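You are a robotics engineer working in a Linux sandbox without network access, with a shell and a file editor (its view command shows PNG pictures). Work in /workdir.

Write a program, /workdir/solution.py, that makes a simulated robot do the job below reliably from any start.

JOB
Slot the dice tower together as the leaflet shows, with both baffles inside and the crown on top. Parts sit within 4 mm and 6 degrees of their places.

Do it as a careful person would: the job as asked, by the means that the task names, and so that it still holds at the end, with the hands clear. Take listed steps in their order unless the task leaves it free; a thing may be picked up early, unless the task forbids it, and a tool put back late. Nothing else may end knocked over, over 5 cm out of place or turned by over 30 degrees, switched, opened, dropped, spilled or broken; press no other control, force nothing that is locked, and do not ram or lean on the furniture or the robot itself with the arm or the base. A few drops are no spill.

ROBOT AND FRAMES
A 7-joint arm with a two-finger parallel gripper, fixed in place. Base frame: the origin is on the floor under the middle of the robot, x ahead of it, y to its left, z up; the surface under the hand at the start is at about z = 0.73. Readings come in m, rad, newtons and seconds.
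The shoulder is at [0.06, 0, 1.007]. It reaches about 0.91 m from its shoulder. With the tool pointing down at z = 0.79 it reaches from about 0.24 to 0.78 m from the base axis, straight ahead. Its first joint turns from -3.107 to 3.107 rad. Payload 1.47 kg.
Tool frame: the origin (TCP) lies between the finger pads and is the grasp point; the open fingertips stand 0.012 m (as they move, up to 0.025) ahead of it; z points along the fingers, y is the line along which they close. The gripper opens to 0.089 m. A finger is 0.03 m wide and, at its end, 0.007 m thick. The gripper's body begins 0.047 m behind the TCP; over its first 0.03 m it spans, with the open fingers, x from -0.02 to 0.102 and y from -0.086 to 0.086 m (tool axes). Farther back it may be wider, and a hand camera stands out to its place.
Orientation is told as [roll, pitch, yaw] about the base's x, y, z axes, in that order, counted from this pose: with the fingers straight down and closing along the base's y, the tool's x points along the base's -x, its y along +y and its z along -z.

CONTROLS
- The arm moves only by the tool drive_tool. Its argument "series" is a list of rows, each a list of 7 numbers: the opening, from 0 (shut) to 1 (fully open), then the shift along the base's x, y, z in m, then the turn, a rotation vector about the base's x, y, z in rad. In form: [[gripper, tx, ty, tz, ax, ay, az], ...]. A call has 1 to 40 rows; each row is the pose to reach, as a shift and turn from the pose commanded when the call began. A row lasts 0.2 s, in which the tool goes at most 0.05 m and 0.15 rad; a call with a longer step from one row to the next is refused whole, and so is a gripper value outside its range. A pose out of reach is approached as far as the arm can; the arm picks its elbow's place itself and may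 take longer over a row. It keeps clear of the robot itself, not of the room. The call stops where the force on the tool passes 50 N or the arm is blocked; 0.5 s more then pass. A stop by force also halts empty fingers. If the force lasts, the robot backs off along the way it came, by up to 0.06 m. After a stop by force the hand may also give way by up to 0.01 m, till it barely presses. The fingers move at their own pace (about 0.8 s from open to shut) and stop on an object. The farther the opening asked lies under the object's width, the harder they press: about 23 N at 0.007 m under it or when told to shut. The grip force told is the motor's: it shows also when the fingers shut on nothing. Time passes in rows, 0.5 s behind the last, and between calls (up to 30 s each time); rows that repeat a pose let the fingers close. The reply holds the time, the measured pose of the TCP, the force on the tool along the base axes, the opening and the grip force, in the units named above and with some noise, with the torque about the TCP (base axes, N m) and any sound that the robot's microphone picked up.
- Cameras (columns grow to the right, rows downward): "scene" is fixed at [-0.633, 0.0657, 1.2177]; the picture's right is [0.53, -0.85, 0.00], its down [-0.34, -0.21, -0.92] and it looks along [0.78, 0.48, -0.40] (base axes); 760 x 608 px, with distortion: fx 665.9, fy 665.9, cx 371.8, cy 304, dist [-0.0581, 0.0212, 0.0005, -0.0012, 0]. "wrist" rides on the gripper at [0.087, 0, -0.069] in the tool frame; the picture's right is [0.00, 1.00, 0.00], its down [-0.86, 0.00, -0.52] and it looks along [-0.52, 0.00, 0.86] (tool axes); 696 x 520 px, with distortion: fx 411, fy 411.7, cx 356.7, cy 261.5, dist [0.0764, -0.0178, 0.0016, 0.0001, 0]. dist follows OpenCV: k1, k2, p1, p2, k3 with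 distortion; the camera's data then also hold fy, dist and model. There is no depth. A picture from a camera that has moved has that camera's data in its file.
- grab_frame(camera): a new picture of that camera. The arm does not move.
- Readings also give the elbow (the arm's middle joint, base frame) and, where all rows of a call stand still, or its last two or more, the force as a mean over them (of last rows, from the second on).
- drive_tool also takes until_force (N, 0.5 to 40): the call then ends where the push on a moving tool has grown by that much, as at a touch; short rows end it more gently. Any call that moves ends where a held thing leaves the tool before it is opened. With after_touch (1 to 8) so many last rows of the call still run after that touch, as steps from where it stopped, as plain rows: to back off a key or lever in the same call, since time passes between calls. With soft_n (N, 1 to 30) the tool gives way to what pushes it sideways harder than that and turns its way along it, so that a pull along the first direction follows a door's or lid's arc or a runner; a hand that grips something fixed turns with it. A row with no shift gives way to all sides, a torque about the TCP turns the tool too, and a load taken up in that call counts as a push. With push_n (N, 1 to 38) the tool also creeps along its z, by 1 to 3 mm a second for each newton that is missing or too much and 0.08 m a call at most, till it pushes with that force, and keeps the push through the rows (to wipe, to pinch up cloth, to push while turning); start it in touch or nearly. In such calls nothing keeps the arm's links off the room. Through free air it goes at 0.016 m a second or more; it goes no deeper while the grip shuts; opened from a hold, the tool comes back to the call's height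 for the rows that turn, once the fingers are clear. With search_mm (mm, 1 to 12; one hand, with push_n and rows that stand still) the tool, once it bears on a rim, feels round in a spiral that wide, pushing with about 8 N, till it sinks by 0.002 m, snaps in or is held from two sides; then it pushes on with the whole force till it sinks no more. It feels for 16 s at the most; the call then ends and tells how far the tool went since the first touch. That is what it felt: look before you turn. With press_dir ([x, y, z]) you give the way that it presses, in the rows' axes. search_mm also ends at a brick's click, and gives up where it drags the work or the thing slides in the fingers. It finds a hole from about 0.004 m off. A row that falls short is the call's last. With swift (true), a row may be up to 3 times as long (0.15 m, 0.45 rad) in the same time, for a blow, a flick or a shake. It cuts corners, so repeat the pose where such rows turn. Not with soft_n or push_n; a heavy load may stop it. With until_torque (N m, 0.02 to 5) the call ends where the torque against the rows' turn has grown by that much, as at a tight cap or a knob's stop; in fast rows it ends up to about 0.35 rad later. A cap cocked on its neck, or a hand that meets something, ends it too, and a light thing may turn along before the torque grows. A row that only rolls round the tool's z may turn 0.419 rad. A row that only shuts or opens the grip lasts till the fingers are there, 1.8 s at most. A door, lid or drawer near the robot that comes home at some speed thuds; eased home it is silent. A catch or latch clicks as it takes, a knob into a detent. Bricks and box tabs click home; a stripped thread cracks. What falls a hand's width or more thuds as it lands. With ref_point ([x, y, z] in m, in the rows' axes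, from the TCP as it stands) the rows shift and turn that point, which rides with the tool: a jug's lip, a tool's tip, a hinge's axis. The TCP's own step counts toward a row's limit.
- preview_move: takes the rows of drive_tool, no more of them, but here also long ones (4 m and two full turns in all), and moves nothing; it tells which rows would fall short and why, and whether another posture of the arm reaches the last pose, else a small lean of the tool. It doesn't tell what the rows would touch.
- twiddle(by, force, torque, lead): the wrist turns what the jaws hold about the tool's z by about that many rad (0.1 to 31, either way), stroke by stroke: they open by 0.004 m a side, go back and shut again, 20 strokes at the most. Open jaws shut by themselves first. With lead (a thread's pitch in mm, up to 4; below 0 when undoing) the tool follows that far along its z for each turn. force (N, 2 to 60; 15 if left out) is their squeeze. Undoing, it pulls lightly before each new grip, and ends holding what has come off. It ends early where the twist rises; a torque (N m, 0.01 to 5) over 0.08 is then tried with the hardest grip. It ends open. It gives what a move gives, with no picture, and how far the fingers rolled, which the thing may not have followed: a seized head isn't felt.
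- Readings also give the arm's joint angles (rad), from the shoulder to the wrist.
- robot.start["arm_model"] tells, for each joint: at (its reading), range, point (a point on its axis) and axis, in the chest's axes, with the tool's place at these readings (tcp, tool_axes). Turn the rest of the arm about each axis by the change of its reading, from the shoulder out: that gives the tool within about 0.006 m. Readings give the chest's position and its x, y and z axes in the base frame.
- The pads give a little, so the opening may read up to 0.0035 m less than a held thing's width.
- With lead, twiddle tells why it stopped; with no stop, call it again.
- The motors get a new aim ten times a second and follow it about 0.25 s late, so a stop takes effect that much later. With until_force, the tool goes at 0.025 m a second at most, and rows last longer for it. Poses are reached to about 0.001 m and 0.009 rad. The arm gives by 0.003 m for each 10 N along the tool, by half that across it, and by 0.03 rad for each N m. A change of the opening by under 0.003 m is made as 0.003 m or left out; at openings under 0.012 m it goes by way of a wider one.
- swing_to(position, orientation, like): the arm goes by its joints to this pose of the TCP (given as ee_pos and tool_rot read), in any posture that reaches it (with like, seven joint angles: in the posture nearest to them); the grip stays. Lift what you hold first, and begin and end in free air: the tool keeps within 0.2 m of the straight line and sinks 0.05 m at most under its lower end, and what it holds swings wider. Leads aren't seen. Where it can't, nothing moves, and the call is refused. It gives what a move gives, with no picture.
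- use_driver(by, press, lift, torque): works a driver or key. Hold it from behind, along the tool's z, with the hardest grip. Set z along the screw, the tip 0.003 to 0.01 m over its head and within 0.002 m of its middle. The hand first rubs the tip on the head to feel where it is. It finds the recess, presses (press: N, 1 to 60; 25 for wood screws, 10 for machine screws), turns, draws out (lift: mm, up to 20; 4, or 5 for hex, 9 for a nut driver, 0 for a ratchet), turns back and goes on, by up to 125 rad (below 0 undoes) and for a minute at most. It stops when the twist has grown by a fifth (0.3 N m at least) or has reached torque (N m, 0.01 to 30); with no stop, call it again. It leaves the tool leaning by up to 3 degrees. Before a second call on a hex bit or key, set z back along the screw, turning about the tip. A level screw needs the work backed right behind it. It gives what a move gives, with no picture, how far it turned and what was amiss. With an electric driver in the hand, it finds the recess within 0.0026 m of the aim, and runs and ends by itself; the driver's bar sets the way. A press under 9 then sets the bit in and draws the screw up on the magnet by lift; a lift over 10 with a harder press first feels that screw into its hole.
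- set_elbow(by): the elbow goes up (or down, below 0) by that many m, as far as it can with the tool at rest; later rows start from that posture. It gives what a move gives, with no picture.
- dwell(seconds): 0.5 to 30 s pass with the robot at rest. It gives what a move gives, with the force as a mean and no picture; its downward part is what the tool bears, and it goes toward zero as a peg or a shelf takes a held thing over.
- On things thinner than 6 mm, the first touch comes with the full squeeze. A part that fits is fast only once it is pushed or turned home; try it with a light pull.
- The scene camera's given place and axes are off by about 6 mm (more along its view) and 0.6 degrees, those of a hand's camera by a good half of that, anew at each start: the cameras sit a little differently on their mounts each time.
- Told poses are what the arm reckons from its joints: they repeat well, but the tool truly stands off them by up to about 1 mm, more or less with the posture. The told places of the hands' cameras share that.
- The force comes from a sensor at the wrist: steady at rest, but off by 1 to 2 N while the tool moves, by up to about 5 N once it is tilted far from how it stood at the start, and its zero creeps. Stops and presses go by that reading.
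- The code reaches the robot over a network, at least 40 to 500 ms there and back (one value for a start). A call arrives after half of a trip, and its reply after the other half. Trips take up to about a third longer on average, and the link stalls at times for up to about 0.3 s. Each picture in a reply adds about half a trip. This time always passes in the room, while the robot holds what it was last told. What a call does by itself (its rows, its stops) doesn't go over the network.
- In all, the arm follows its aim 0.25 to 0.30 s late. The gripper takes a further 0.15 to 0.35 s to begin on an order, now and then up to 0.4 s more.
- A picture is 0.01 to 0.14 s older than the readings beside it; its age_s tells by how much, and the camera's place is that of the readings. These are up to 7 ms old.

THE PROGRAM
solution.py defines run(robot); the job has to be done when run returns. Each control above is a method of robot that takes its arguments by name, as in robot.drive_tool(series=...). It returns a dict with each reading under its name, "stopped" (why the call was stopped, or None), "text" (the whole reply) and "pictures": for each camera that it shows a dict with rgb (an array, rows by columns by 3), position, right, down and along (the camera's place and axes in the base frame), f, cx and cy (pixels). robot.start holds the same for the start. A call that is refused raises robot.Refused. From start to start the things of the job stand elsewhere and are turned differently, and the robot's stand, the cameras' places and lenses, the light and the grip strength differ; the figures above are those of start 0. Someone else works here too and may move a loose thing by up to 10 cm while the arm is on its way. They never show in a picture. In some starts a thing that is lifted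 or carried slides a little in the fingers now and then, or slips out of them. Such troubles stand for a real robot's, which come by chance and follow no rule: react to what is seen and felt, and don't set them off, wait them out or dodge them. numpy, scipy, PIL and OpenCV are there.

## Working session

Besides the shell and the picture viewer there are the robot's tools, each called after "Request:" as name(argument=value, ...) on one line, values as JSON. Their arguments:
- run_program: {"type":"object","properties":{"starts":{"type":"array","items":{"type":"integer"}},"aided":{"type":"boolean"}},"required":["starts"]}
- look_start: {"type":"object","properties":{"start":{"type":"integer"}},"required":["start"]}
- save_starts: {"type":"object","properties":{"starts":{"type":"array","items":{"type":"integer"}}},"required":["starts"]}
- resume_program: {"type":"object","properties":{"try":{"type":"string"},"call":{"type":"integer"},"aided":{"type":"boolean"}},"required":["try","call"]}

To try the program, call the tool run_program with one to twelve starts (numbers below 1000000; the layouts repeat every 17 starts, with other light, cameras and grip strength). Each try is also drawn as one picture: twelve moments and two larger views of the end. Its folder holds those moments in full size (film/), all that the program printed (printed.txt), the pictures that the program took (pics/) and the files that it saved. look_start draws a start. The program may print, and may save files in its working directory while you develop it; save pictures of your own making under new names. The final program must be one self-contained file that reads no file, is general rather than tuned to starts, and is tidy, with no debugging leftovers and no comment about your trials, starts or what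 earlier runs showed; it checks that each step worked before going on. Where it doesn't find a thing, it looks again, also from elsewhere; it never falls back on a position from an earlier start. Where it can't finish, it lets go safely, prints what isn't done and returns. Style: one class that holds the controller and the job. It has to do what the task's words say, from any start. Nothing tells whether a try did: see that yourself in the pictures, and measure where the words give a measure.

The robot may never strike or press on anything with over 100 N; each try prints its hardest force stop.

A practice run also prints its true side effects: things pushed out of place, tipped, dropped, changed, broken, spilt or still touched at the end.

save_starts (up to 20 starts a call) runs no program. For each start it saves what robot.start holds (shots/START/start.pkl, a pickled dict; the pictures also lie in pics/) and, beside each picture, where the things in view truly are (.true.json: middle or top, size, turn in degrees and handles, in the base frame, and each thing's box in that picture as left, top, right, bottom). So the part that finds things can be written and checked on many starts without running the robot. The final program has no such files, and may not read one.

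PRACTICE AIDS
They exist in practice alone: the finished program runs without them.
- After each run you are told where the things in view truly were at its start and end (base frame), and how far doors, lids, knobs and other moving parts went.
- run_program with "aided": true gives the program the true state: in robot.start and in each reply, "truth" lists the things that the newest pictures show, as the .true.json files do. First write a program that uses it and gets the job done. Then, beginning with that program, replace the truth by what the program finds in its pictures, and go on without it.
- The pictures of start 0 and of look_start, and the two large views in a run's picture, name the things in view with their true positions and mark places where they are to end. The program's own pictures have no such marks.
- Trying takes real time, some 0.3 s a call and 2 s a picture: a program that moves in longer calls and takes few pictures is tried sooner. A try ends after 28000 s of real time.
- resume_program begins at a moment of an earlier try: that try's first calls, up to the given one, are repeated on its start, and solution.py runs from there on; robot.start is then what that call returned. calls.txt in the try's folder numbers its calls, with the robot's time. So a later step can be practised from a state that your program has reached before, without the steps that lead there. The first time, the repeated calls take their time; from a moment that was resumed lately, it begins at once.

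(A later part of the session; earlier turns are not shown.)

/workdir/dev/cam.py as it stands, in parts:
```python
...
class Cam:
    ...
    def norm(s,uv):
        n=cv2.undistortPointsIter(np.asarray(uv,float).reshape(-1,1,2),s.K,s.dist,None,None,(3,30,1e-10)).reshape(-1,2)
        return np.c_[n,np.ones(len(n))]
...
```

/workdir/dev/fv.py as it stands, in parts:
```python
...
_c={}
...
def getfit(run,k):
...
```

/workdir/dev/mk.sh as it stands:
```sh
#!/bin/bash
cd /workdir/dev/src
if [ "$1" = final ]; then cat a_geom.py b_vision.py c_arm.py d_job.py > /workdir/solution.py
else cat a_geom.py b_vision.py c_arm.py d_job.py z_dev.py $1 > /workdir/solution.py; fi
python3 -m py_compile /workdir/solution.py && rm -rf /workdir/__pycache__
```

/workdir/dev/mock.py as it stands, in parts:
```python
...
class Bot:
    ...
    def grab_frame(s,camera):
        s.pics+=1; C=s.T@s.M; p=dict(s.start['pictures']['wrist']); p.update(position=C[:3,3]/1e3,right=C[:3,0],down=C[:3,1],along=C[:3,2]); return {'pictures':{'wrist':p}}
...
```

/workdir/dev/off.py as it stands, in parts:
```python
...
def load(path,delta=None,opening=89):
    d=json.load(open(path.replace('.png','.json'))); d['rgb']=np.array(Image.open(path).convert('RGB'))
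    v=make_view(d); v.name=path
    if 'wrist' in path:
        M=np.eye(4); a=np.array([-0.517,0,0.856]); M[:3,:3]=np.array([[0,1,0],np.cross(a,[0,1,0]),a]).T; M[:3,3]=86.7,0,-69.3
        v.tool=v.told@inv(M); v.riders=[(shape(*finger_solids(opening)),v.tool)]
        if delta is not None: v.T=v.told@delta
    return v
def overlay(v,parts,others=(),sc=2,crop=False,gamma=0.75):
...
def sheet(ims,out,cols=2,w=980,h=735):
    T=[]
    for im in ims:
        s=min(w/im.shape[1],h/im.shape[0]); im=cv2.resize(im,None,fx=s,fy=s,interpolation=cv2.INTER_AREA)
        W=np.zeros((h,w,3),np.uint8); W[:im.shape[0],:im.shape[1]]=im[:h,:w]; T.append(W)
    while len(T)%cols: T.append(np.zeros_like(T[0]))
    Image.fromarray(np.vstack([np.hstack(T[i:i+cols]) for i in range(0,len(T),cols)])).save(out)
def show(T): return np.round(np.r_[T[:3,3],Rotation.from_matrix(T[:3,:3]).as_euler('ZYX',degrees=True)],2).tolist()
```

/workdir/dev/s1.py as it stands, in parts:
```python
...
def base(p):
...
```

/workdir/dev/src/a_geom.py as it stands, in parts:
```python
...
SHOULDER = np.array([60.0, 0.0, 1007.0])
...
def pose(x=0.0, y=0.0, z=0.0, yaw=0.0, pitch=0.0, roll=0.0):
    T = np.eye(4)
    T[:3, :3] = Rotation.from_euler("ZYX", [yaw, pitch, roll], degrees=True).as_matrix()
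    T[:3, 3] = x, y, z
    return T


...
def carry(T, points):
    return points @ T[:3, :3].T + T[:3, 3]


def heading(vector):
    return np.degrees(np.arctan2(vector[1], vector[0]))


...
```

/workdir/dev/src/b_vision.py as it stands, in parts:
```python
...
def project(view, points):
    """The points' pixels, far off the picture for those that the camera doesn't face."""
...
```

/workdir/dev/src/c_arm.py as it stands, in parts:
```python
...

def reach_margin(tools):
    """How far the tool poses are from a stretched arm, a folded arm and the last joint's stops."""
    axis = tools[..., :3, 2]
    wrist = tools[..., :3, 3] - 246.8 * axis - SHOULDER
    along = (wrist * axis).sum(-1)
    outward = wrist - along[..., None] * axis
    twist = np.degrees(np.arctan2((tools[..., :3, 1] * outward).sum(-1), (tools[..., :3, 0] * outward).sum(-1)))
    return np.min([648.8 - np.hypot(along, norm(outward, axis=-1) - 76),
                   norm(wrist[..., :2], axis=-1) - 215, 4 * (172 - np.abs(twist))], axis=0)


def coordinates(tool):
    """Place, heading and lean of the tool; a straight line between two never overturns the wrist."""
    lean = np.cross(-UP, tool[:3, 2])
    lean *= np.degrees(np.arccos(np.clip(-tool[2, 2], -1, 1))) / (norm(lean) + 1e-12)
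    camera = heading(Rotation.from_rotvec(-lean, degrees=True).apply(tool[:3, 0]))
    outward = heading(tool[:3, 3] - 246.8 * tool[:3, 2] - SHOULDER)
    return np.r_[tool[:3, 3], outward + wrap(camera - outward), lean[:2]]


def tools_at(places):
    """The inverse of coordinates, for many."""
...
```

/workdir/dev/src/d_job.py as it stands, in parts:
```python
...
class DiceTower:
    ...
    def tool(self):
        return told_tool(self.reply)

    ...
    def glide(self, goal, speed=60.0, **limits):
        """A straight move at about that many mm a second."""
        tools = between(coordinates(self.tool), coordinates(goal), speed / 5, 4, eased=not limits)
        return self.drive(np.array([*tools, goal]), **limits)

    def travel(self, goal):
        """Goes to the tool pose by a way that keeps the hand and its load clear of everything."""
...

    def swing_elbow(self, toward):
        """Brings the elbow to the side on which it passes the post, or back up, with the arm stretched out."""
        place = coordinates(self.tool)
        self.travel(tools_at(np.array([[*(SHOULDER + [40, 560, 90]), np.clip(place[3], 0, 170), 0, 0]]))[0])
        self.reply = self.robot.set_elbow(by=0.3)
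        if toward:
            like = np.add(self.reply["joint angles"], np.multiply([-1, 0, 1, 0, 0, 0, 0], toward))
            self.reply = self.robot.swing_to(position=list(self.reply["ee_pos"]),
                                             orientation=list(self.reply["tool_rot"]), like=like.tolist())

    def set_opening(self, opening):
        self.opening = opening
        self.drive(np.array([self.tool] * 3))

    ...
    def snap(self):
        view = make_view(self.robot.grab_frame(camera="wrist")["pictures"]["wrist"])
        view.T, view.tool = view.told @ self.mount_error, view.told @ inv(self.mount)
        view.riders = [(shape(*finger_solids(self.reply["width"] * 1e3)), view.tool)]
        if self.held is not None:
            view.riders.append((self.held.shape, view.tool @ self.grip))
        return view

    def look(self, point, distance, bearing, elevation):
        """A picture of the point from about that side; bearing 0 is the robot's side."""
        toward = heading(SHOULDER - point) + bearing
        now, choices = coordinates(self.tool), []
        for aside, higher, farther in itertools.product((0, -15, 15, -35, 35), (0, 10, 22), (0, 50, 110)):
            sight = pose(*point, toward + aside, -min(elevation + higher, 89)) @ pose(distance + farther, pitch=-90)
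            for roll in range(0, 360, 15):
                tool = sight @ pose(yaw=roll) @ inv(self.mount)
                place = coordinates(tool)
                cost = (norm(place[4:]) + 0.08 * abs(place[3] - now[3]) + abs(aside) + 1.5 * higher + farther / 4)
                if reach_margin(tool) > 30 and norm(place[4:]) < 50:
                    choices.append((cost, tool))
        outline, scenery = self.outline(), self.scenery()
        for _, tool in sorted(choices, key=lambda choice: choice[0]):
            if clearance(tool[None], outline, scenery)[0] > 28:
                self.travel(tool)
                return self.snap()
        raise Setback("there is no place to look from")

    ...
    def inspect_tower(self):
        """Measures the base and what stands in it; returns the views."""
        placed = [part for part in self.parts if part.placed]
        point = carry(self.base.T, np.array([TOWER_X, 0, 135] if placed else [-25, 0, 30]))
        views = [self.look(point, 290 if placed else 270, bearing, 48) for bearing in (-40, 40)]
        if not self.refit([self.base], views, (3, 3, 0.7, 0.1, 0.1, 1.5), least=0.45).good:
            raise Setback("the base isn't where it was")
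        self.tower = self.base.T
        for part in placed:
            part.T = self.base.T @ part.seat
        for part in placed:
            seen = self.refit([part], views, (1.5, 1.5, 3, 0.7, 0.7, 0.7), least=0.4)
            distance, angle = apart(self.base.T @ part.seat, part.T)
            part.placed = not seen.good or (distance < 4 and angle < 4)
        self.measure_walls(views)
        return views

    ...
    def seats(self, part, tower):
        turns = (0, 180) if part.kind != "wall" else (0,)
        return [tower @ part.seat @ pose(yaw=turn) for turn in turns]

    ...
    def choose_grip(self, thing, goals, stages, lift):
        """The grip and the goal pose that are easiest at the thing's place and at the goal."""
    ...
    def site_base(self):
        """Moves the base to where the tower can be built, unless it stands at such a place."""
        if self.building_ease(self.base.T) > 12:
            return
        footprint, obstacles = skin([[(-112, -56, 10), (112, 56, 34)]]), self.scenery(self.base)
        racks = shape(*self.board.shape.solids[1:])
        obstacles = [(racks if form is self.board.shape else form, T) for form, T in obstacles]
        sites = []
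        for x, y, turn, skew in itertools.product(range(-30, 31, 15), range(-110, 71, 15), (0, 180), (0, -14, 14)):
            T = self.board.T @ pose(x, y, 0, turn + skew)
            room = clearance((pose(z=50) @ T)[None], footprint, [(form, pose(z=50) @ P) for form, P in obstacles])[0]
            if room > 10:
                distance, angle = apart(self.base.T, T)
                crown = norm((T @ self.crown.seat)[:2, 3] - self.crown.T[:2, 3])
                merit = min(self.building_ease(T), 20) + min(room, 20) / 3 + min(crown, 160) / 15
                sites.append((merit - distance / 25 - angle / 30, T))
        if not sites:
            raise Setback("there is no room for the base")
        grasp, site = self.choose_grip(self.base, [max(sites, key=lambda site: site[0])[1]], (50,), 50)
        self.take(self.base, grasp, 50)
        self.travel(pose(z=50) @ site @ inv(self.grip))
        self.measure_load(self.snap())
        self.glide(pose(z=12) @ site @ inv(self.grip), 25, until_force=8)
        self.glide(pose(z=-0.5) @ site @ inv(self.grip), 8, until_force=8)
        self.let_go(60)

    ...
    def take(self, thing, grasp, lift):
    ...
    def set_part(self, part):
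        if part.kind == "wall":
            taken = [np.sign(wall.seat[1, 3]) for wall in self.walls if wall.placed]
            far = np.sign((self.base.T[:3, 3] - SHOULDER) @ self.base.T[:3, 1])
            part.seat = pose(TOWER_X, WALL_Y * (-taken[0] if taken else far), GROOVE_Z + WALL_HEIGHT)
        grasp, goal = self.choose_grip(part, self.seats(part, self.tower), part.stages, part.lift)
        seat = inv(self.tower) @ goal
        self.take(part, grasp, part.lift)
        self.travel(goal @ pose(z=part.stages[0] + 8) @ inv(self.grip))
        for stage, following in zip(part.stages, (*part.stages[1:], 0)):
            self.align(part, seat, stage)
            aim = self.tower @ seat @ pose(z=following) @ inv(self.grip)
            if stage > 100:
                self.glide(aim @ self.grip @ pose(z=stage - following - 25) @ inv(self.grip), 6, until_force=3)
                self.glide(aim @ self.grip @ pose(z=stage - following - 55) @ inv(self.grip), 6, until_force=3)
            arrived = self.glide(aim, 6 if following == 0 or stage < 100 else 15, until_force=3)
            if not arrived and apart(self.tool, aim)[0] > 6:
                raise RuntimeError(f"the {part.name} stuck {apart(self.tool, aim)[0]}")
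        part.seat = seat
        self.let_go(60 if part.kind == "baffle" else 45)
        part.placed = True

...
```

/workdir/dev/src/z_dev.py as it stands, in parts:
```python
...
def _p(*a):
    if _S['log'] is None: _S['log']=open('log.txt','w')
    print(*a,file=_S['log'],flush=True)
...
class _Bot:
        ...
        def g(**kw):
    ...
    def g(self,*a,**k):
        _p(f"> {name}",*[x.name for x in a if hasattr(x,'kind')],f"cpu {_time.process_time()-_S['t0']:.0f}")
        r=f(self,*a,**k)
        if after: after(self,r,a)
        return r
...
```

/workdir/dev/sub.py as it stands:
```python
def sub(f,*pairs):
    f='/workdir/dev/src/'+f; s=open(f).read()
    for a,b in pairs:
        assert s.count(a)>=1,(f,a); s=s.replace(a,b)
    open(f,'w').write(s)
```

```bash
cd /workdir; ls runs/007_start16; grep -v "find crown\|find base\|truth" runs/007_start16/log.txt | cut -c1-220
```

```text
calls.txt
film
film.png
fits.pkl
log.txt
pics
printed.txt
solution.py
> survey cpu 0
  #1 t1 3  [250.0 343.2 1020.5] F[0.0 0.1 0.0] w88.7 J[1.1 -0.3 -0.0 2.2 -0.0 1.2 -2.1] sw1  
  #2 t10 38  [190.1 496.2 1079.7] F[-0.1 -0.3 -0.5] w88.7 J[1.0 0.1 0.4 1.7 -0.3 1.4 1.4] sw8  
  #4 t14 11  [-21.0 459.2 1164.7] F[0.0 -0.2 -0.2] w88.7 J[1.5 0.3 0.7 1.1 -0.6 2.1 2.4] sw29  
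  #6 t17 9  [101.3 348.0 1070.2] F[0.0 -0.1 -0.2] w88.7 J[1.2 -0.4 0.2 2.2 0.1 1.4 1.9] sw-32  
  #8 t23 26  [23.3 386.9 1055.8] F[0.4 0.2 -0.1] w88.7 J[1.6 -0.3 0.0 2.1 0.0 1.3 -0.2] sw-3  
  #9 t29 25  [-46.0 419.6 1044.5] F[0.2 0.5 0.0] w88.7 J[1.9 -0.2 -0.1 2.0 -0.0 1.3 -2.1] sw3  
  #11 t33 12  [-170.1 457.3 1079.9] F[-0.3 0.1 -0.2] w88.7 J[1.9 0.1 0.0 1.7 0.2 1.4 -1.4] sw-0  
    hand_eye [2.0, 3.94, 3.88, -0.37, -0.25, -0.03] 493
    fit0 survey board v[1 2 3 4 5] share 0.53 n 1595 step [-0.11 0.72 -0.96 0.01 0.01 0.14]
    fit1 survey board+left sid+right si+upper ba+lower ba+blue end+red end  v[1 2 3 4 5] share 0.70 n 5134 step [-1.41 0.38 1.43 0.01 -0.02 0.03]
  #13 t44 10  [-47.8 487.8 913.7] F[0.0 -0.2 -0.2] w88.7 J[1.8 0.1 0.0 2.0 -0.1 0.9 -1.9] sw2  
  #15 t51 25  [-49.9 468.6 913.3] F[0.0 0.0 0.1] w88.7 J[1.9 0.1 -0.1 2.0 0.0 1.0 -0.0] sw-5  
  #17 t58 28  [81.8 499.8 913.7] F[0.2 0.2 -0.3] w88.7 J[1.9 0.2 -0.4 2.0 0.2 1.0 1.8] sw-17  
    hand_eye [2.04, 3.98, 4.04, -0.37, -0.25, -0.08] 940
    fit20 survey board+left sid+right si+upper ba+lower ba+blue end+red end  v[1 2 3 4 5 6 7 8] share 0.69 n 5806 step [-0.13 -0.08 -0.05 0.01 -0.02 0.05]
      board [13.4, 476.0, 739.4, 0.2, -0.0, 0.0]
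      base [13.3, 531.3, 740.2, 0.1, -0.1, 0.0]
      crown [-32.4, 394.7, 738.8, 84.6, 0.0, -0.1]
  #19 t71 3  [81.8 499.9 913.8] F[-0.1 0.1 -0.3] w18.0 J[1.9 0.2 -0.4 2.0 0.2 1.0 1.8] sw-17  
  #20 t74 9  [100.4 560.0 1096.9] F[0.0 0.0 -0.5] w18.0 J[1.8 0.3 -0.4 1.3 0.1 1.6 1.4] sw-25  
  #21 t75 set_elbow  [100.4 559.8 1096.8] F[-0.2 -0.1 -0.5] w18.0 J[1.8 0.3 -0.4 1.3 0.1 1.6 1.4] sw-24  out of reach, approached as far as the arm can: row 1
  #22 t77 swing_to  [100.3 559.9 1096.9] F[-0.2 -0.2 -0.8] w18.0 J[1.3 0.3 0.3 1.3 -0.1 1.6 1.6] sw18  
>> left baffle az 125 margin 107
  #23 t84 27  [-57.9 447.7 997.4] F[0.5 -0.1 -0.2] w18.0 J[1.2 -0.0 0.6 2.0 0.0 1.2 -0.8] sw-6  
  #24 t91 27  [-157.3 378.4 934.1] F[0.2 -0.2 -0.3] w18.0 J[3.0 -0.1 -0.9 2.2 -0.1 1.0 -2.1] sw26  out of reach, approached as far as the arm can: row 21 (row 21: the arm would meet the robot's body; short by 0.008 m and
     NOT ARRIVED [-4.94, -44.2, -109.82, 0.06, 0.17, 25.76]
  #25 t92 7  [-157.3 378.4 934.1] F[0.2 -0.2 -0.3] w18.0 J[3.0 -0.1 -0.9 2.2 -0.1 1.0 -2.1] sw26  out of reach, approached as far as the arm can: row 1 (row 1: the arm would meet the robot's body; short by 0.009 m and 0.
     NOT ARRIVED [-4.94, -44.2, -109.82, 0.06, 0.17, 25.76]
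  #26 t93 7  [-157.3 378.4 934.1] F[0.3 -0.2 -0.4] w18.0 J[3.0 -0.1 -0.9 2.2 -0.1 1.0 -2.1] sw26  out of reach, approached as far as the arm can: row 1 (row 1: the arm would meet the robot's body; short by 0.009 m and 0.
     NOT ARRIVED [-4.94, -44.2, -109.82, 0.06, 0.17, 25.87]
  #27 t94 7  [-157.3 378.4 934.1] F[0.2 -0.3 -0.3] w18.0 J[3.0 -0.1 -0.9 2.2 -0.1 1.0 -2.1] sw26  out of reach, approached as far as the arm can: row 1 (row 1: the arm would meet the robot's body; short by 0.009 m and 0.
     NOT ARRIVED [-4.94, -44.2, -109.82, 0.06, 0.17, 25.76]
!! SETBACK the arm found no way to a pose
>> insert upper baffle yaw 0 az 131 margin 81
  #29 t96 21  [-157.5 378.4 934.1] F[0.2 -0.2 -0.3] w18.0 J[3.0 -0.1 -0.9 2.2 -0.1 1.0 -2.1] sw25  out of reach, approached as far as the arm can: row 4 (row 4: the arm would meet the robot's body; short by 0.002 m and 0
     NOT ARRIVED [-77.06, -70.45, 26.07, 17.17, 71.09, -138.08]
  #30 t98 21  [-157.1 379.2 933.8] F[0.2 -0.6 0.2] w18.0 J[3.0 -0.1 -0.9 2.2 -0.1 1.0 -2.1] sw23  out of reach, approached as far as the arm can: row 4 (row 4: the arm would meet the robot's body; short by 0.003 m and 0.
     NOT ARRIVED [-76.26, -70.46, 26.57, 17.45, 70.87, -137.65]
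  #31 t99 21  [-157.2 379.2 933.8] F[0.2 -0.7 0.2] w18.0 J[3.0 -0.1 -0.9 2.2 -0.1 1.0 -2.1] sw23  out of reach, approached as far as the arm can: row 4 (row 4: the arm would meet the robot's body; short by 0.003 m and 0.
     NOT ARRIVED [-76.26, -70.52, 26.49, 17.45, 70.87, -137.65]
  #32 t101 21  [-157.2 379.2 933.8] F[0.0 -0.5 -0.1] w18.0 J[3.0 -0.1 -0.9 2.2 -0.1 1.0 -2.1] sw23  out of reach, approached as far as the arm can: row 4 (row 4: the arm would meet the robot's body; short by 0.003 m and 
     NOT ARRIVED [-76.26, -70.52, 26.49, 17.45, 70.87, -137.65]
!! SETBACK the arm found no way to a pose
>> insert lower baffle yaw 0 az 67 margin 210
  #33 t106 21  [-47.6 419.2 947.8] F[0.2 0.0 0.0] w18.0 J[2.4 -0.2 -0.8 2.3 0.5 1.0 -1.5] sw31  
  #34 t111 21  [55.4 455.7 957.5] F[0.4 0.1 -0.3] w18.0 J[2.1 0.4 -1.0 2.0 1.1 1.7 -0.9] sw-77  
>> insert upper baffle yaw 180 az 56 margin 140
  #35 t113 7  [165.2 456.0 1007.4] F[0.5 0.3 -0.1] w18.0 J[1.8 0.5 -1.0 1.6 1.0 2.0 -0.9] sw-89  
>> insert lower baffle yaw 180 az 123 margin 163
  #36 t120 23  [-28.6 456.3 958.7] F[0.7 0.0 -0.8] w18.0 J[1.7 0.4 0.5 1.8 -0.9 1.7 0.9] sw38  
>> right baffle az 66 margin 66
  #37 t125 24  [108.6 412.3 887.1] F[0.0 0.0 -0.4] w18.0 J[1.4 -0.0 0.3 2.4 -0.6 0.9 2.1] sw-0  
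  #38 t131 23  [228.4 374.9 824.4] F[0.0 0.0 -0.3] w18.0 J[1.1 0.0 0.0 2.4 -0.0 0.7 2.7] sw1  
>> left baffle again az 125 margin 107
  #39 t139 36  [14.4 343.4 842.8] F[0.3 -0.2 -0.2] w18.0 J[1.6 -0.2 0.2 2.6 0.0 0.7 0.5] sw-9  
  #40 t143 36  [-107.7 360.8 831.6] F[0.1 0.0 -0.5] w18.0 J[1.8 -0.0 0.3 2.5 0.0 0.7 -1.2] sw-1  out of reach, approached as far as the arm can: row 17 (row 17: the arm would meet the robot's body; short by 0.008 m and 0
     NOT ARRIVED [12.85, -93.69, -7.3, 0.4, 0.27, 88.84]
  #41 t145 19  [-107.3 360.7 831.7] F[0.0 -0.1 -0.5] w18.0 J[1.8 -0.0 0.3 2.5 0.0 0.7 -1.2] sw-1  out of reach, approached as far as the arm can: row 2 (row 2: the arm would meet the robot's body; short by 0.003 m and 0.
     NOT ARRIVED [12.95, -94.09, -7.4, 0.4, 0.27, 88.95]
  #42 t146 19  [-107.3 360.7 831.6] F[0.0 -0.3 -0.4] w18.0 J[1.8 -0.0 0.3 2.5 0.0 0.7 -1.2] sw-1  out of reach, approached as far as the arm can: row 2 (row 2: the arm would meet the robot's body; short by 0.003 m and 0.
     NOT ARRIVED [12.95, -94.09, -7.3, 0.4, 0.27, 88.95]
  #43 t147 19  [-107.4 360.7 831.6] F[0.1 -0.2 -0.4] w18.0 J[1.8 -0.0 0.3 2.5 0.0 0.7 -1.2] sw-1  out of reach, approached as far as the arm can: row 2 (row 2: the arm would meet the robot's body; short by 0.003 m and 0.
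     NOT ARRIVED [12.95, -93.99, -7.3, 0.4, 0.27, 88.95]
!! SETBACK the arm found no way to a pose
  #44 t151 16  [100.5 559.8 1096.6] F[0.2 -0.1 -0.3] w18.0 J[1.6 0.3 -0.1 1.3 0.0 1.6 -1.5] sw-5  
  #45 t152 set_elbow  [100.4 559.7 1096.7] F[0.3 -0.3 -0.1] w18.0 J[1.6 0.3 -0.1 1.3 0.0 1.6 -1.5] sw-5  out of reach, approached as far as the arm can: row 1
  #46 t154 set_elbow  [100.1 559.8 1096.9] F[0.1 -0.1 -0.2] w18.0 J[2.2 0.5 -1.0 1.3 0.4 1.6 -1.7] sw-70  
  #47 t157 set_elbow  [101.6 560.3 1097.4] F[1.2 0.4 -0.6] w18.0 J[0.7 0.5 1.2 1.2 -0.5 1.7 -1.2] sw83  
  #48 t158 3  [98.5 559.0 1097.2] F[0.3 -0.1 -0.6] w18.0 J[0.7 0.5 1.2 1.2 -0.5 1.7 -1.2] sw83  
     arrived [1.3, -1.25, -0.2, -0.17, -0.11, 0.03]
  #49 t160 set_elbow  [98.6 559.1 1096.8] F[0.2 0.0 -0.4] w18.0 J[0.9 0.4 0.8 1.3 -0.3 1.6 -1.3] sw51  out of reach, approached as far as the arm can: row 1
  #50 t161 swing_to  [98.9 559.0 1096.9] F[0.5 -0.1 -0.5] w18.0 J[0.7 0.6 1.2 1.2 -0.5 1.7 -1.2] sw87  
  #51 t163 set_elbow  [98.6 559.1 1096.7] F[0.1 -0.2 -0.7] w18.0 J[0.7 0.9 1.7 1.2 -1.0 1.9 -1.0] sw132  
>> left baffle again az 125 margin 107
  #52 t170 25  [-201.8 372.8 824.2] F[0.3 -0.1 -0.2] w18.0 J[0.9 1.3 1.6 2.2 -1.3 1.5 -1.7] sw260  
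```

```bash
cd /workdir/dev; cat > /tmp/e.py <<'E'
from sub import sub
import re
s=open('/workdir/dev/src/d_job.py').read()
a=s.index("    def swing_elbow"); b=s.index("    def set_opening")
s=s[:a]+'''    def place_elbow(self, tools):
        """Swings the elbow out if the tool poses lie behind the post, and back up if they don't."""
        behind = max(heading(wrist_of(tool)) for tool in tools) > 103
        joints = self.reply["joint angles"]
        swung = joints[1] * np.sin(joints[2])
        if (joints[1] > 0 and swung > 0.35) if behind else abs(swung) < 0.25:
            return
        self.travel(tools_at(np.array([[*(SHOULDER + [40, 560, 90]), np.clip(coordinates(self.tool)[3], 0, 170), 0, 0]]))[0])
        like = [0.7, 0.5, 1.2, 1.2, -0.5, 1.7] if behind else [1.5, 0.3, 0.0, 1.3, 0.0, 1.6]
        self.reply = self.robot.swing_to(position=list(self.reply["ee_pos"]), orientation=list(self.reply["tool_rot"]),
                                         like=[*like, self.reply["joint angles"][6]])

'''+s[b:]
open('/workdir/dev/src/d_job.py','w').write(s)
sub('c_arm.py',("def reach_margin(tools):",'''def wrist_of(tools):
    """The middle of the wrist, from the shoulder."""
    return tools[..., :3, 3] - 246.8 * tools[..., :3, 2] - SHOULDER


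def reach_margin(tools):'''),
("""    axis = tools[..., :3, 2]
    wrist = tools[..., :3, 3] - 246.8 * axis - SHOULDER
""","""    axis, wrist = tools[..., :3, 2], wrist_of(tools)
"""),("heading(tool[:3, 3] - 246.8 * tool[:3, 2] - SHOULDER)","heading(wrist_of(tool))"))
sub('d_job.py',
("if reach_margin(tool) > 30 and norm(place[4:]) < 50:","if reach_margin(tool) > 30 and norm(place[4:]) < 50 and heading(wrist_of(tool)) < 108:"),
("""                self.travel(tool)
                return self.snap()""","""                if self.held is None and heading(wrist_of(tool)) > 103:
                    self.place_elbow([tool])
                self.travel(tool)
                return self.snap()"""),
("""        self.take(self.base, grasp, 50)""","""        self.place_elbow([self.base.T @ grasp, site @ grasp])
        self.take(self.base, grasp, 50)"""),
("""        self.take(part, grasp, part.lift)""","""        self.place_elbow([part.T @ grasp, goal @ pose(z=part.stages[0]) @ grasp])
        self.take(part, grasp, part.lift)"""),
("""        grasp, goal = self.choose_grip(part, self.seats(part, self.tower)""","""        if part.kind == "baffle" and not any(p.placed for p in self.plates if p.kind == "baffle"):
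            other, = [p for p in self.plates if p.kind == "baffle" and p is not part]
            if ((self.tower @ part.seat)[:2, 2] @ (other.T - part.T)[:2, 3]) > 0:
                part.T, other.T = other.T, part.T
        grasp, goal = self.choose_grip(part, self.seats(part, self.tower)"""),
("""        views = [self.look(point, 290 if placed else 270, bearing, 48) for bearing in (-40, 40)]""",
"""        side = np.sign(self.reply["joint angles"][6]) or 1
        views = [self.look(point, 290 if placed else 270, side * bearing, 48) for bearing in (40, 120)]"""),
)
E
python3 -c "exec(open('/tmp/e.py').read())"; ./mk.sh
```

```text
(no output)
```

Request:
run_program(starts=[3], aided=true)

```text
start 3: the program ran to its end; ended at 185 s after 59 calls; force stops 0; side effects: dt wall0 is still touched; picture: runs/008_start3/film.png
truly, at the start (base frame, m): dice tower base middle [0.063, 0.535, 0.772], turned 0.0 degrees; slotted side wall middle [-0.152, 0.562, 0.844], turned 0.0 degrees; slotted side wall middle [0.278, 0.558, 0.844], turned 0.0 degrees; yellow baffle middle [-0.153, 0.38, 0.76], turned 0.0 degrees; yellow baffle middle [0.277, 0.376, 0.76], turned 0.0 degrees; blue end panel middle [-0.152, 0.492, 0.832], turned 0.0 degrees; red end panel middle [0.278, 0.488, 0.806], turned 0.0 degrees; tower crown middle [0.048, 0.34, 0.755], turned 9.0 degrees; green felt board middle [0.063, 0.48, 0.742], turned 0.0 degrees; red mailer left inner wall middle [0.477, 0.402, 0.731], turned to 0.0 degrees (shut 90.0, open 0.0); red mailer left wall top middle [0.513, 0.402, 0.731], turned to 0.0 degrees (shut 90.0, open 0.0); blue card deck middle [0.458, 0.58, 0.739], turned 4.0 degrees; red mailer left outer wall middle [0.551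, 0.402, 0.731], turned to -0.0 degrees (shut 90.0, open 0.0); red mailer left front ear middle [0.562, 0.311, 0.731], turned to -0.0 degrees (shut 90.0, open 0.0); red mailer left back ear middle [0.562, 0.494, 0.731], turned to 0.0 degrees (shut 90.0, open 0.0)
truly, at the end (base frame, m): dice tower base middle [0.062, 0.536, 0.772], turned 165.0 degrees; slotted side wall middle [0.124, 0.56, 0.873], turned 166.0 degrees; slotted side wall middle [0.278, 0.558, 0.844], turned 0.0 degrees; yellow baffle middle [-0.153, 0.38, 0.76], turned 0.0 degrees; yellow baffle middle [0.277, 0.376, 0.76], turned 0.0 degrees; blue end panel middle [-0.152, 0.492, 0.832], turned 0.0 degrees; red end panel middle [0.278, 0.488, 0.806], turned 0.0 degrees; tower crown middle [0.048, 0.34, 0.755], turned 9.0 degrees; green felt board middle [0.063, 0.48, 0.742], turned 0.0 degrees; dice tower leaflet middle [0.142, 0.779, 0.863], turned -1.0 degrees; blue card deck middle [0.458, 0.58, 0.739], turned 4.0 degrees
truly, parts that move: red mailer left inner wall turns from 90 (shut) to 0 (open) degrees: 0 at the start, 0 to 0 on the way, 0 at the end; red mailer left wall top turns from 90 (shut) to 0 (open) degrees: 0 at the start, 0 to 0 on the way, 0 at the end; red mailer left outer wall turns from 90 (shut) to 0 (open) degrees: -0 at the start, -0 to -0 on the way, -0 at the end; red mailer left front ear turns from 90 (shut) to 0 (open) degrees: -0 at the start, -0 to -0 on the way, -0 at the end; red mailer left back ear turns from 90 (shut) to 0 (open) degrees: 0 at the start, 0 to 0 on the way, 0 at the end
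 970, in build
    self.set_part(part)
    ~~~~~~~~~~~~~^^^^^^
  File "solution.py", line 1032, in g
    r=f(self,*a,**k)
  File "solution.py", line 960, in set_part
    raise RuntimeError(f"the {part.name} stuck {apart(self.tool, aim)[0]}")
RuntimeError: the left side wall stuck 16.437903470871422

cpu 27 calls 59 pics 19
```

```bash
cd /workdir; grep -v "find crown\|find base" runs/008_start3/log.txt | cut -c1-200 | sed -n '/hand_eye/p;/> set_part/,/Traceback/p'; python3 dev/fv.py 008 $(grep -o "fit[0-9]* \(align\|measure\)" runs/008_start3/log.txt | tail -2 | tr -dc '0-9\n')
```

```text
    hand_eye [-1.01, 2.12, -3.92, -0.3, -0.14, -0.27] 1025
    hand_eye [-1.28, 1.99, -3.52, -0.32, -0.12, -0.3] 2168
> set_part left side wall cpu 26
> choose_grip left side wall cpu 26
     grasp [0.0, 0.0, -4.0, 180.0, 0.0, -0.0] goal [125.2, 560.6, 961.5, 165.5, -0.3, 0.1]
> take left side wall cpu 26
  #42 t141 3  [17.0 574.5 918.6] F[0.3 0.3 0.3] w18.2 J[1.0 0.8 1.1 1.4 -0.8 1.5 -0.4] sw122  
  #43 t144 12  [-152.7 561.5 1000.1] F[-0.1 0.0 0.0] w18.2 J[1.2 0.8 1.3 1.3 -0.8 1.6 -0.8] sw123  
    fit43 take left sid v[14] share 0.83 n 186 step [0.38 -0.47 -0.08 0.01 -0.01 -0.01]
  #45 t147 4  [-151.6 562.1 987.0] F[0.0 -0.1 -0.3] w18.2 J[1.1 0.8 1.3 1.4 -0.8 1.5 -0.8] sw128  
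  #46 t150 10 5 [-151.6 561.1 945.4] F[0.0 -0.1 -0.1] w18.2 J[1.1 0.9 1.3 1.4 -0.8 1.5 -0.7] sw139  
     arrived [-0.25, -0.53, -0.46, 0.33, 0.19, -0.29]
  #47 t152 3  [-151.4 561.2 945.1] F[0.2 0.2 0.3] w5.9 J[1.1 0.9 1.3 1.4 -0.9 1.5 -0.7] sw139  
  #48 t155 10  [-151.2 561.7 974.7] F[-0.1 0.1 -0.6] w5.9 J[1.1 0.9 1.3 1.4 -0.8 1.5 -0.8] sw131  
   truth [('slotted sid', -151, 561, 868, 0.0, 0)]
    fit44 measure_load left sid v[15] share 0.60 n 176 step [-0.25 -0.17 5.41 -0.29 -0.05 0.19]
  #50 t163 27  [-28.3 552.3 1055.2] F[0.0 -0.1 -0.8] w5.9 J[0.9 0.5 1.2 1.4 -0.5 1.5 0.5] sw91  
  #51 t169 26  [125.3 559.9 1032.9] F[-0.3 0.1 -0.7] w5.9 J[0.8 0.4 0.8 1.5 -0.3 1.4 1.9] sw57  
> align left side wall cpu 26
   truth [('slotted sid', 124, 560, 926, 166.0, 0)]
    fit45 measure_load left sid v[16] share 0.68 n 175 step [-0.18 -0.14 0.33 0.13 0.11 0.09]
    fit46 align base v[16] share 0.71 n 711 step [0.5 -0.31 -0.24 -0.01 0.03 0.03]
  #53 t172 5  [125.0 560.8 1024.9] F[0.0 0.0 -0.9] w5.9 J[0.8 0.4 0.8 1.5 -0.3 1.4 1.9] sw58  
  #54 t179 31 3 [125.8 561.2 989.0] F[-0.1 0.1 -0.7] w5.9 J[0.8 0.4 0.8 1.6 -0.3 1.3 1.9] sw64  
     arrived [0.36, -0.73, 0.02, 0.22, -0.16, 0.24]
> align left side wall cpu 27
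   truth [('slotted sid', 124, 562, 882, 166.0, 1)]
    fit47 measure_load left sid v[17] share 0.70 n 175 step [0.08 -0.0 -0.06 0.07 -0.03 0.02]
    fit48 align base v[17] share 0.75 n 640 step [-0.19 0.3 0.0 0.02 0.02 -0.01]
  #56 t181 3  [125.1 559.8 988.5] F[-0.2 0.0 -1.1] w5.9 J[0.8 0.4 0.8 1.6 -0.3 1.3 1.9] sw64  
  #57 t184 23 3 [125.2 560.2 979.4] F[-0.2 -0.4 -1.3] w5.9 J[0.8 0.4 0.8 1.6 -0.3 1.3 1.9] sw65 stopped in row 10: the force on the tool changed by as much as was asked; the commanded pose now lies on
     NOT ARRIVED [-0.03, 0.07, -16.44, -0.09, 0.08, -0.1]
Traceback (most recent call last):
```

View /workdir/pics/a.png

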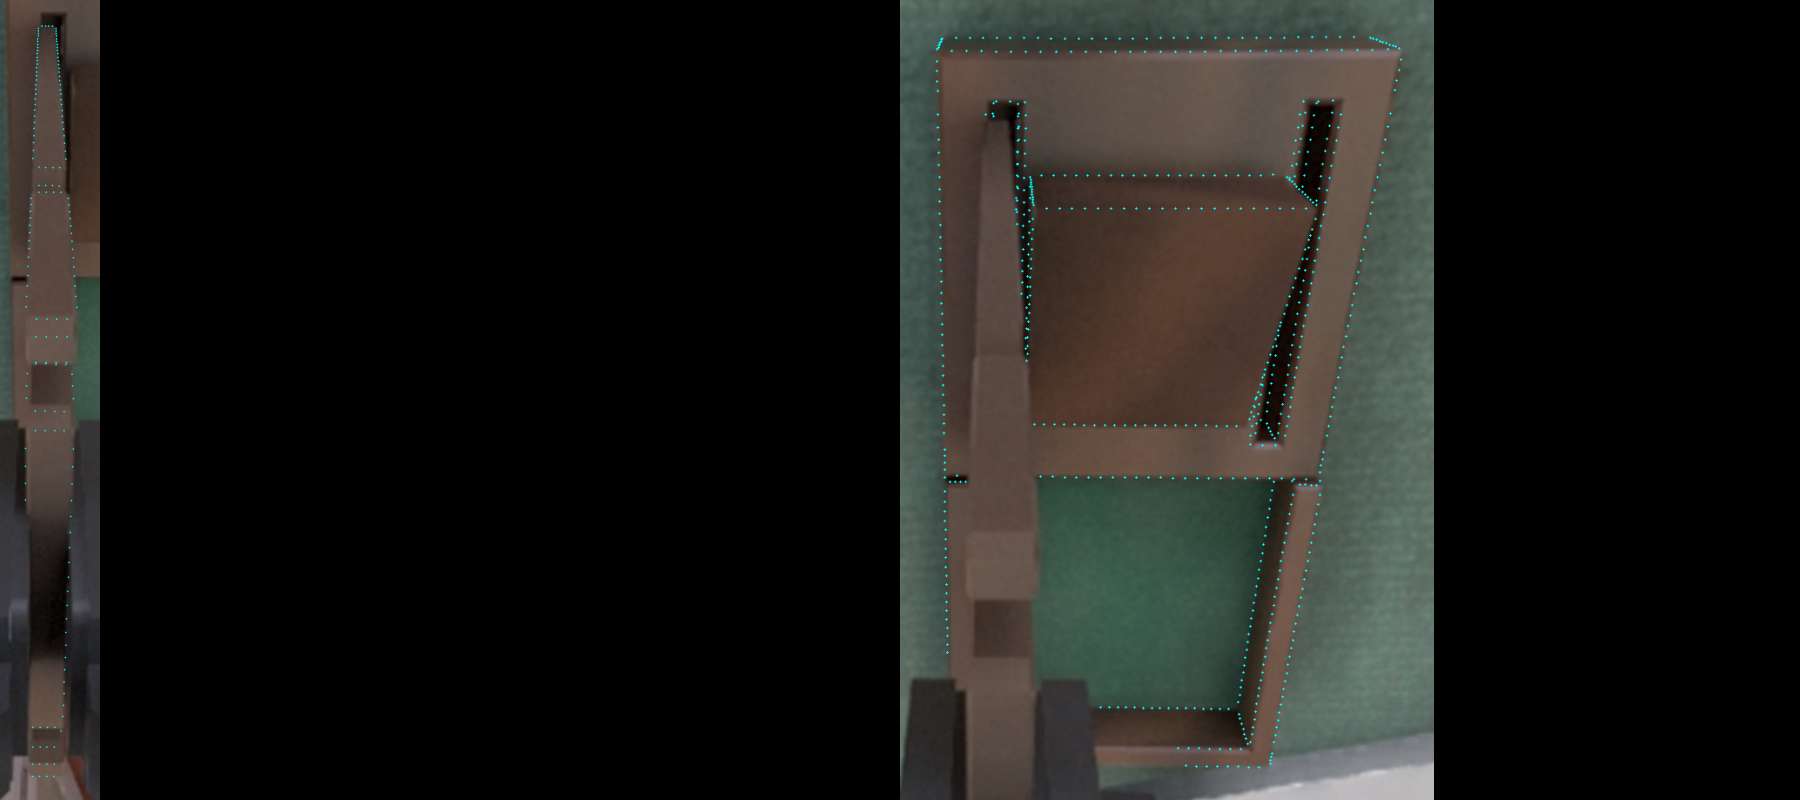

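```bash
cd /workdir; cat > /tmp/q.py <<'E'
exec(open('/workdir/dev/fv.py').read().split("if __name__")[0])
f=getfit('008',47); g=getfit('008',48); v=f['views'][0]
W=[(s,f['motion']@T) for s,T in f['parts']]; B=[(s,g['motion']@T) for s,T in g['parts']]
print(show(inv(B[0][1])@W[0][1]), carry(inv(B[0][1])@W[0][1],np.array([[45,0,-210.],[-45,0,-210]])))
v2=load(sorted(glob.glob('runs/008_start3/pics/*wrist.png'))[-1]); v2.T=v2.told@_c['/workdir/runs/008_start3']['err']
S=10
def crop(v,parts,y0,y1):
    im=overlay(v,parts,sc=S,gamma=0.55) if parts else cv2.resize((255*(v.rgb/255.)**.55).astype(np.uint8),None,fx=S,fy=S,interpolation=cv2.INTER_CUBIC)
    return im[y0*S:y1*S,325*S:385*S]
u=project(v,carry(W[0][1],np.array([[45,0,-210.],[-45,0,-210]]))); print(u); y=int(u[:,1].min())
ims=[crop(v,W+B,y-25,y+35),crop(v2,None,y-25,y+35),crop(v,W,y+50,y+110),crop(v,W,y+130,y+210),crop(v,W,y+330,y+410),crop(v,None,y+130,y+210)]
sheet(ims,'pics/a.png',3,600,600)
E
python3 /tmp/q.py
```

```text
[-54.3, -39.91, 247.91, -0.3, -0.33, -0.44] [[ -8.11693825 -41.76810493  38.17244686]
 [-98.11426068 -41.30067139  37.6591626 ]]
[[358.42304612 214.67988089]
 [360.13953753  85.33147541]]
```

View /workdir/pics/a.png

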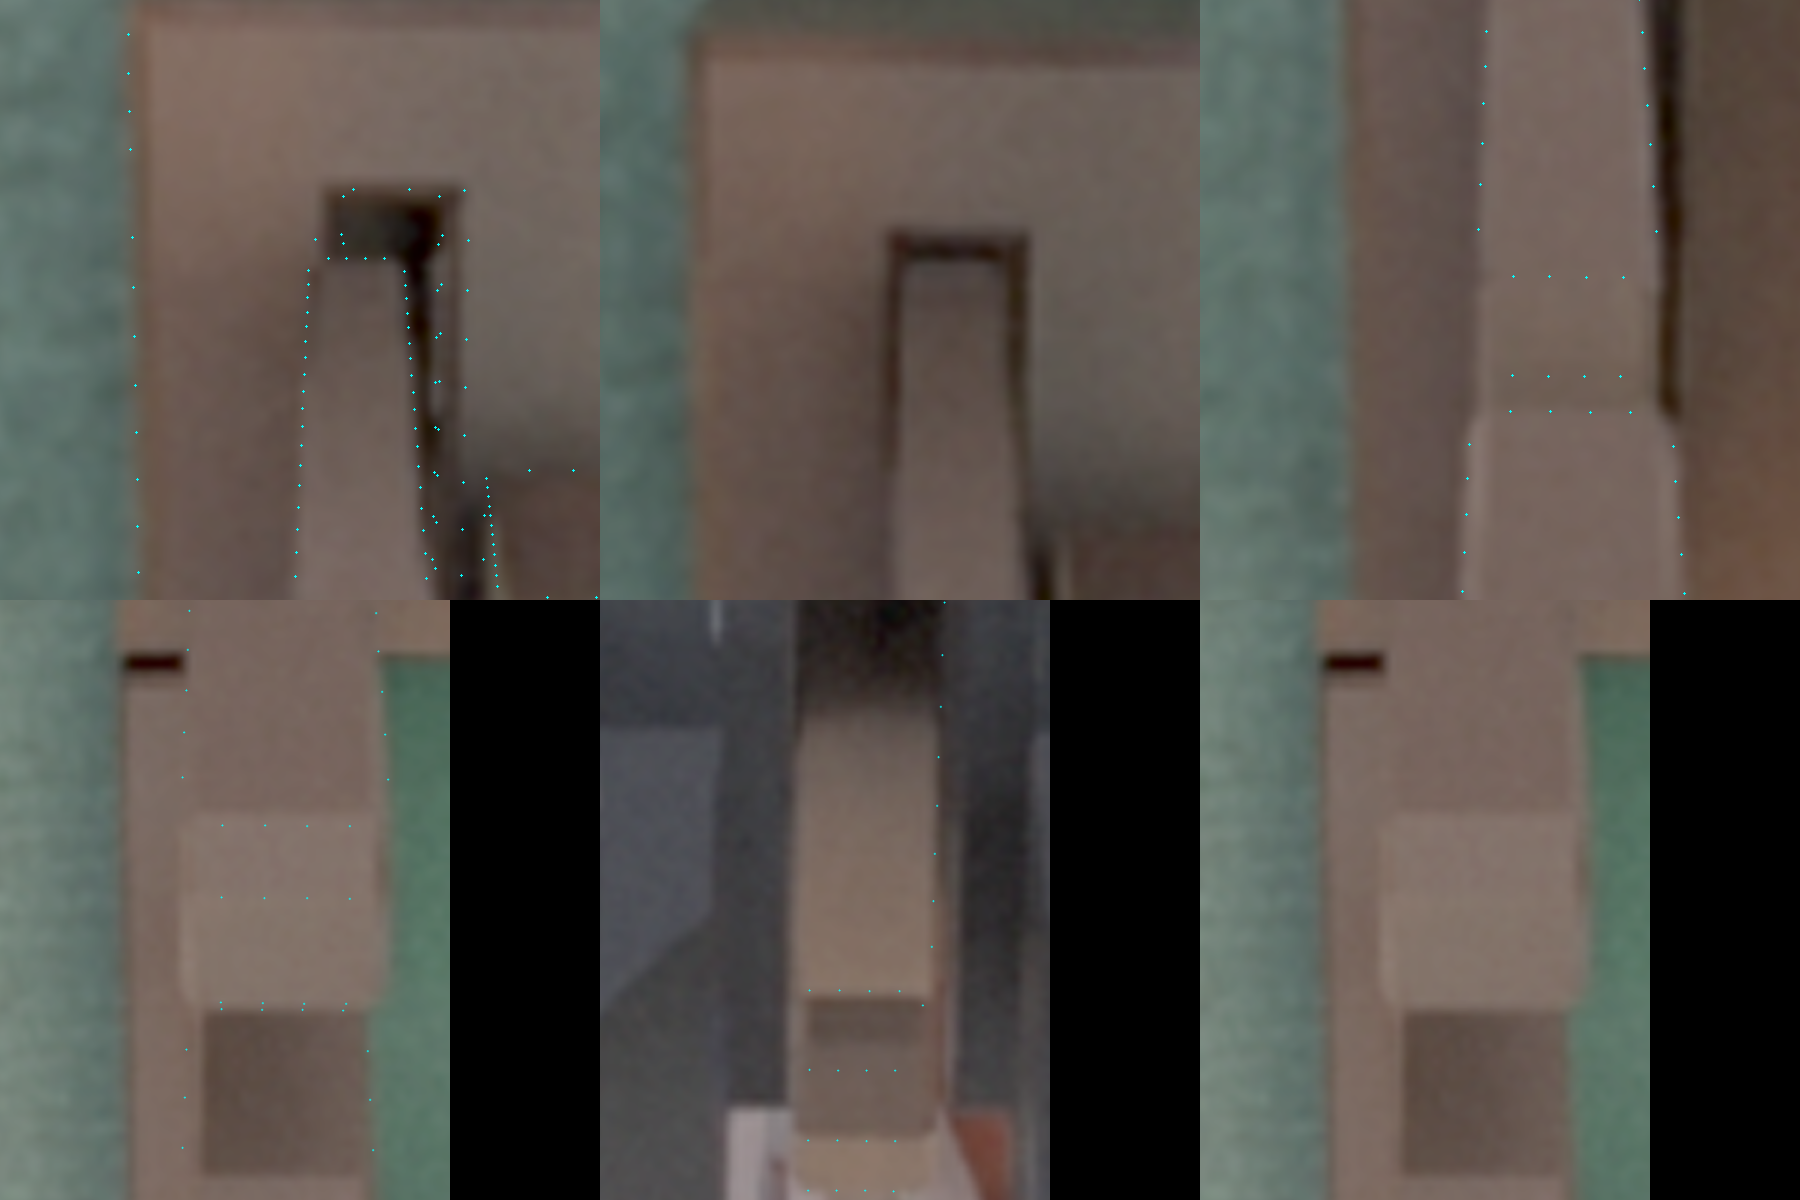

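```bash
cd /workdir/dev; cat > x2.py <<'E'
def _main(self):
    self.opening=0
    T0=self.tool
    def servo(T,n=2):
        for _ in range(n): self.glide(T,10)
    def probe(dx,dy,force=3):
        up=T0@pose(dx,dy,-5)
        self.glide(self.tool@pose(z=-(5+(inv(T0)@self.tool)[2,3])),15)
        self.glide(T0@pose(dx,dy,-7),10); self.glide(up,5); self.glide(T0@pose(dx,dy,-3),5)
        ok=self.glide(T0@pose(dx,dy,5),5,until_force=force)
        tip=carry(inv(T0)@self.tool,np.array([0,0,220.]))-[0,0,220]
        R=self.tool[:3,:3]
        _p('PROBE',dx,dy,ok,'tip',tip.round(2),'F',(R.T@self.reply['ft_force']).round(1),'M',(R.T@self.reply['wrist_torque']).round(2))
    for dx in (0,0.7,1.4,2.1,2.8,3.5,-0.7): probe(dx,0)
    for dy in (0.8,1.6,2.4,-0.8,-1.6,-2.4): probe(1.2,dy)
    probe(0,0,8)
    self.robot.grab_frame(camera='wrist')
DiceTower.main=_main
_init=DiceTower.__init__
def _i(self,robot):
    robot.start=dict(robot.start); robot.start['pictures']=robot.r.grab_frame(camera='wrist')['pictures']; _init(self,robot)
DiceTower.__init__=_i
E
./mk.sh /workdir/dev/x2.py; tail -4 ../runs/008_start3/calls.txt
```

```text
56 181.0 s drive_tool
57 183.9 s drive_tool
58 184.3 s grab_frame
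59 185.1 s grab_frame
```

Request:
resume_program(try="008_start3", call=57, aided=true)

```text
start 3: the program ran to its end; ended at 343 s after 72 calls; force stops 0; side effects: dt wall0 is still touched; picture: runs/009_start3/film.png
truly, at the start (base frame, m): dice tower base middle [0.063, 0.535, 0.772], turned 0.0 degrees; slotted side wall middle [-0.152, 0.562, 0.844], turned 0.0 degrees; slotted side wall middle [0.278, 0.558, 0.844], turned 0.0 degrees; yellow baffle middle [-0.153, 0.38, 0.76], turned 0.0 degrees; yellow baffle middle [0.277, 0.376, 0.76], turned 0.0 degrees; blue end panel middle [-0.152, 0.492, 0.832], turned 0.0 degrees; red end panel middle [0.278, 0.488, 0.806], turned 0.0 degrees; tower crown middle [0.048, 0.34, 0.755], turned 9.0 degrees; green felt board middle [0.063, 0.48, 0.742], turned 0.0 degrees; red mailer left inner wall middle [0.477, 0.402, 0.731], turned to 0.0 degrees (shut 90.0, open 0.0); red mailer left wall top middle [0.513, 0.402, 0.731], turned to 0.0 degrees (shut 90.0, open 0.0); blue card deck middle [0.458, 0.58, 0.739], turned 4.0 degrees; red mailer left outer wall middle [0.551, 0.402, 0.731], turned to -0.0 degrees (shut 90.0, open 0.0); red mailer left front ear middle [0.562, 0.311, 0.731], turned to -0.0 degrees (shut 90.0, open 0.0); red mailer left back ear middle [0.562, 0.494, 0.731], turned to 0.0 degrees (shut 90.0, open 0.0)
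truly, at the end (base frame, m): dice tower base middle [0.061, 0.536, 0.772], turned 166.0 degrees; slotted side wall middle [0.125, 0.56, 0.867], turned 166.0 degrees; slotted side wall middle [0.278, 0.558, 0.844], turned 0.0 degrees; yellow baffle middle [-0.153, 0.38, 0.76], turned 0.0 degrees; yellow baffle middle [0.277, 0.376, 0.76], turned 0.0 degrees; blue end panel middle [-0.152, 0.492, 0.832], turned 0.0 degrees; red end panel middle [0.278, 0.488, 0.806], turned 0.0 degrees; tower crown middle [0.048, 0.34, 0.755], turned 9.0 degrees; green felt board middle [0.063, 0.48, 0.742], turned 0.0 degrees; dice tower leaflet middle [0.142, 0.779, 0.863], turned -1.0 degrees; blue card deck middle [0.458, 0.58, 0.739], turned 4.0 degrees
truly, parts that move: red mailer left inner wall turns from 90 (shut) to 0 (open) degrees: 0 at the start, 0 to 0 on the way, 0 at the end; red mailer left wall top turns from 90 (shut) to 0 (open) degrees: 0 at the start, 0 to 0 on the way, 0 at the end; red mailer left outer wall turns from 90 (shut) to 0 (open) degrees: -0 at the start, -0 to -0 on the way, -0 at the end; red mailer left front ear turns from 90 (shut) to 0 (open) degrees: -0 at the start, -0 to -0 on the way, -0 at the end; red mailer left back ear turns from 90 (shut) to 0 (open) degrees: 0 at the start, 0 to 0 on the way, 0 at the end
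cpu 0 calls 71 pics 1
```

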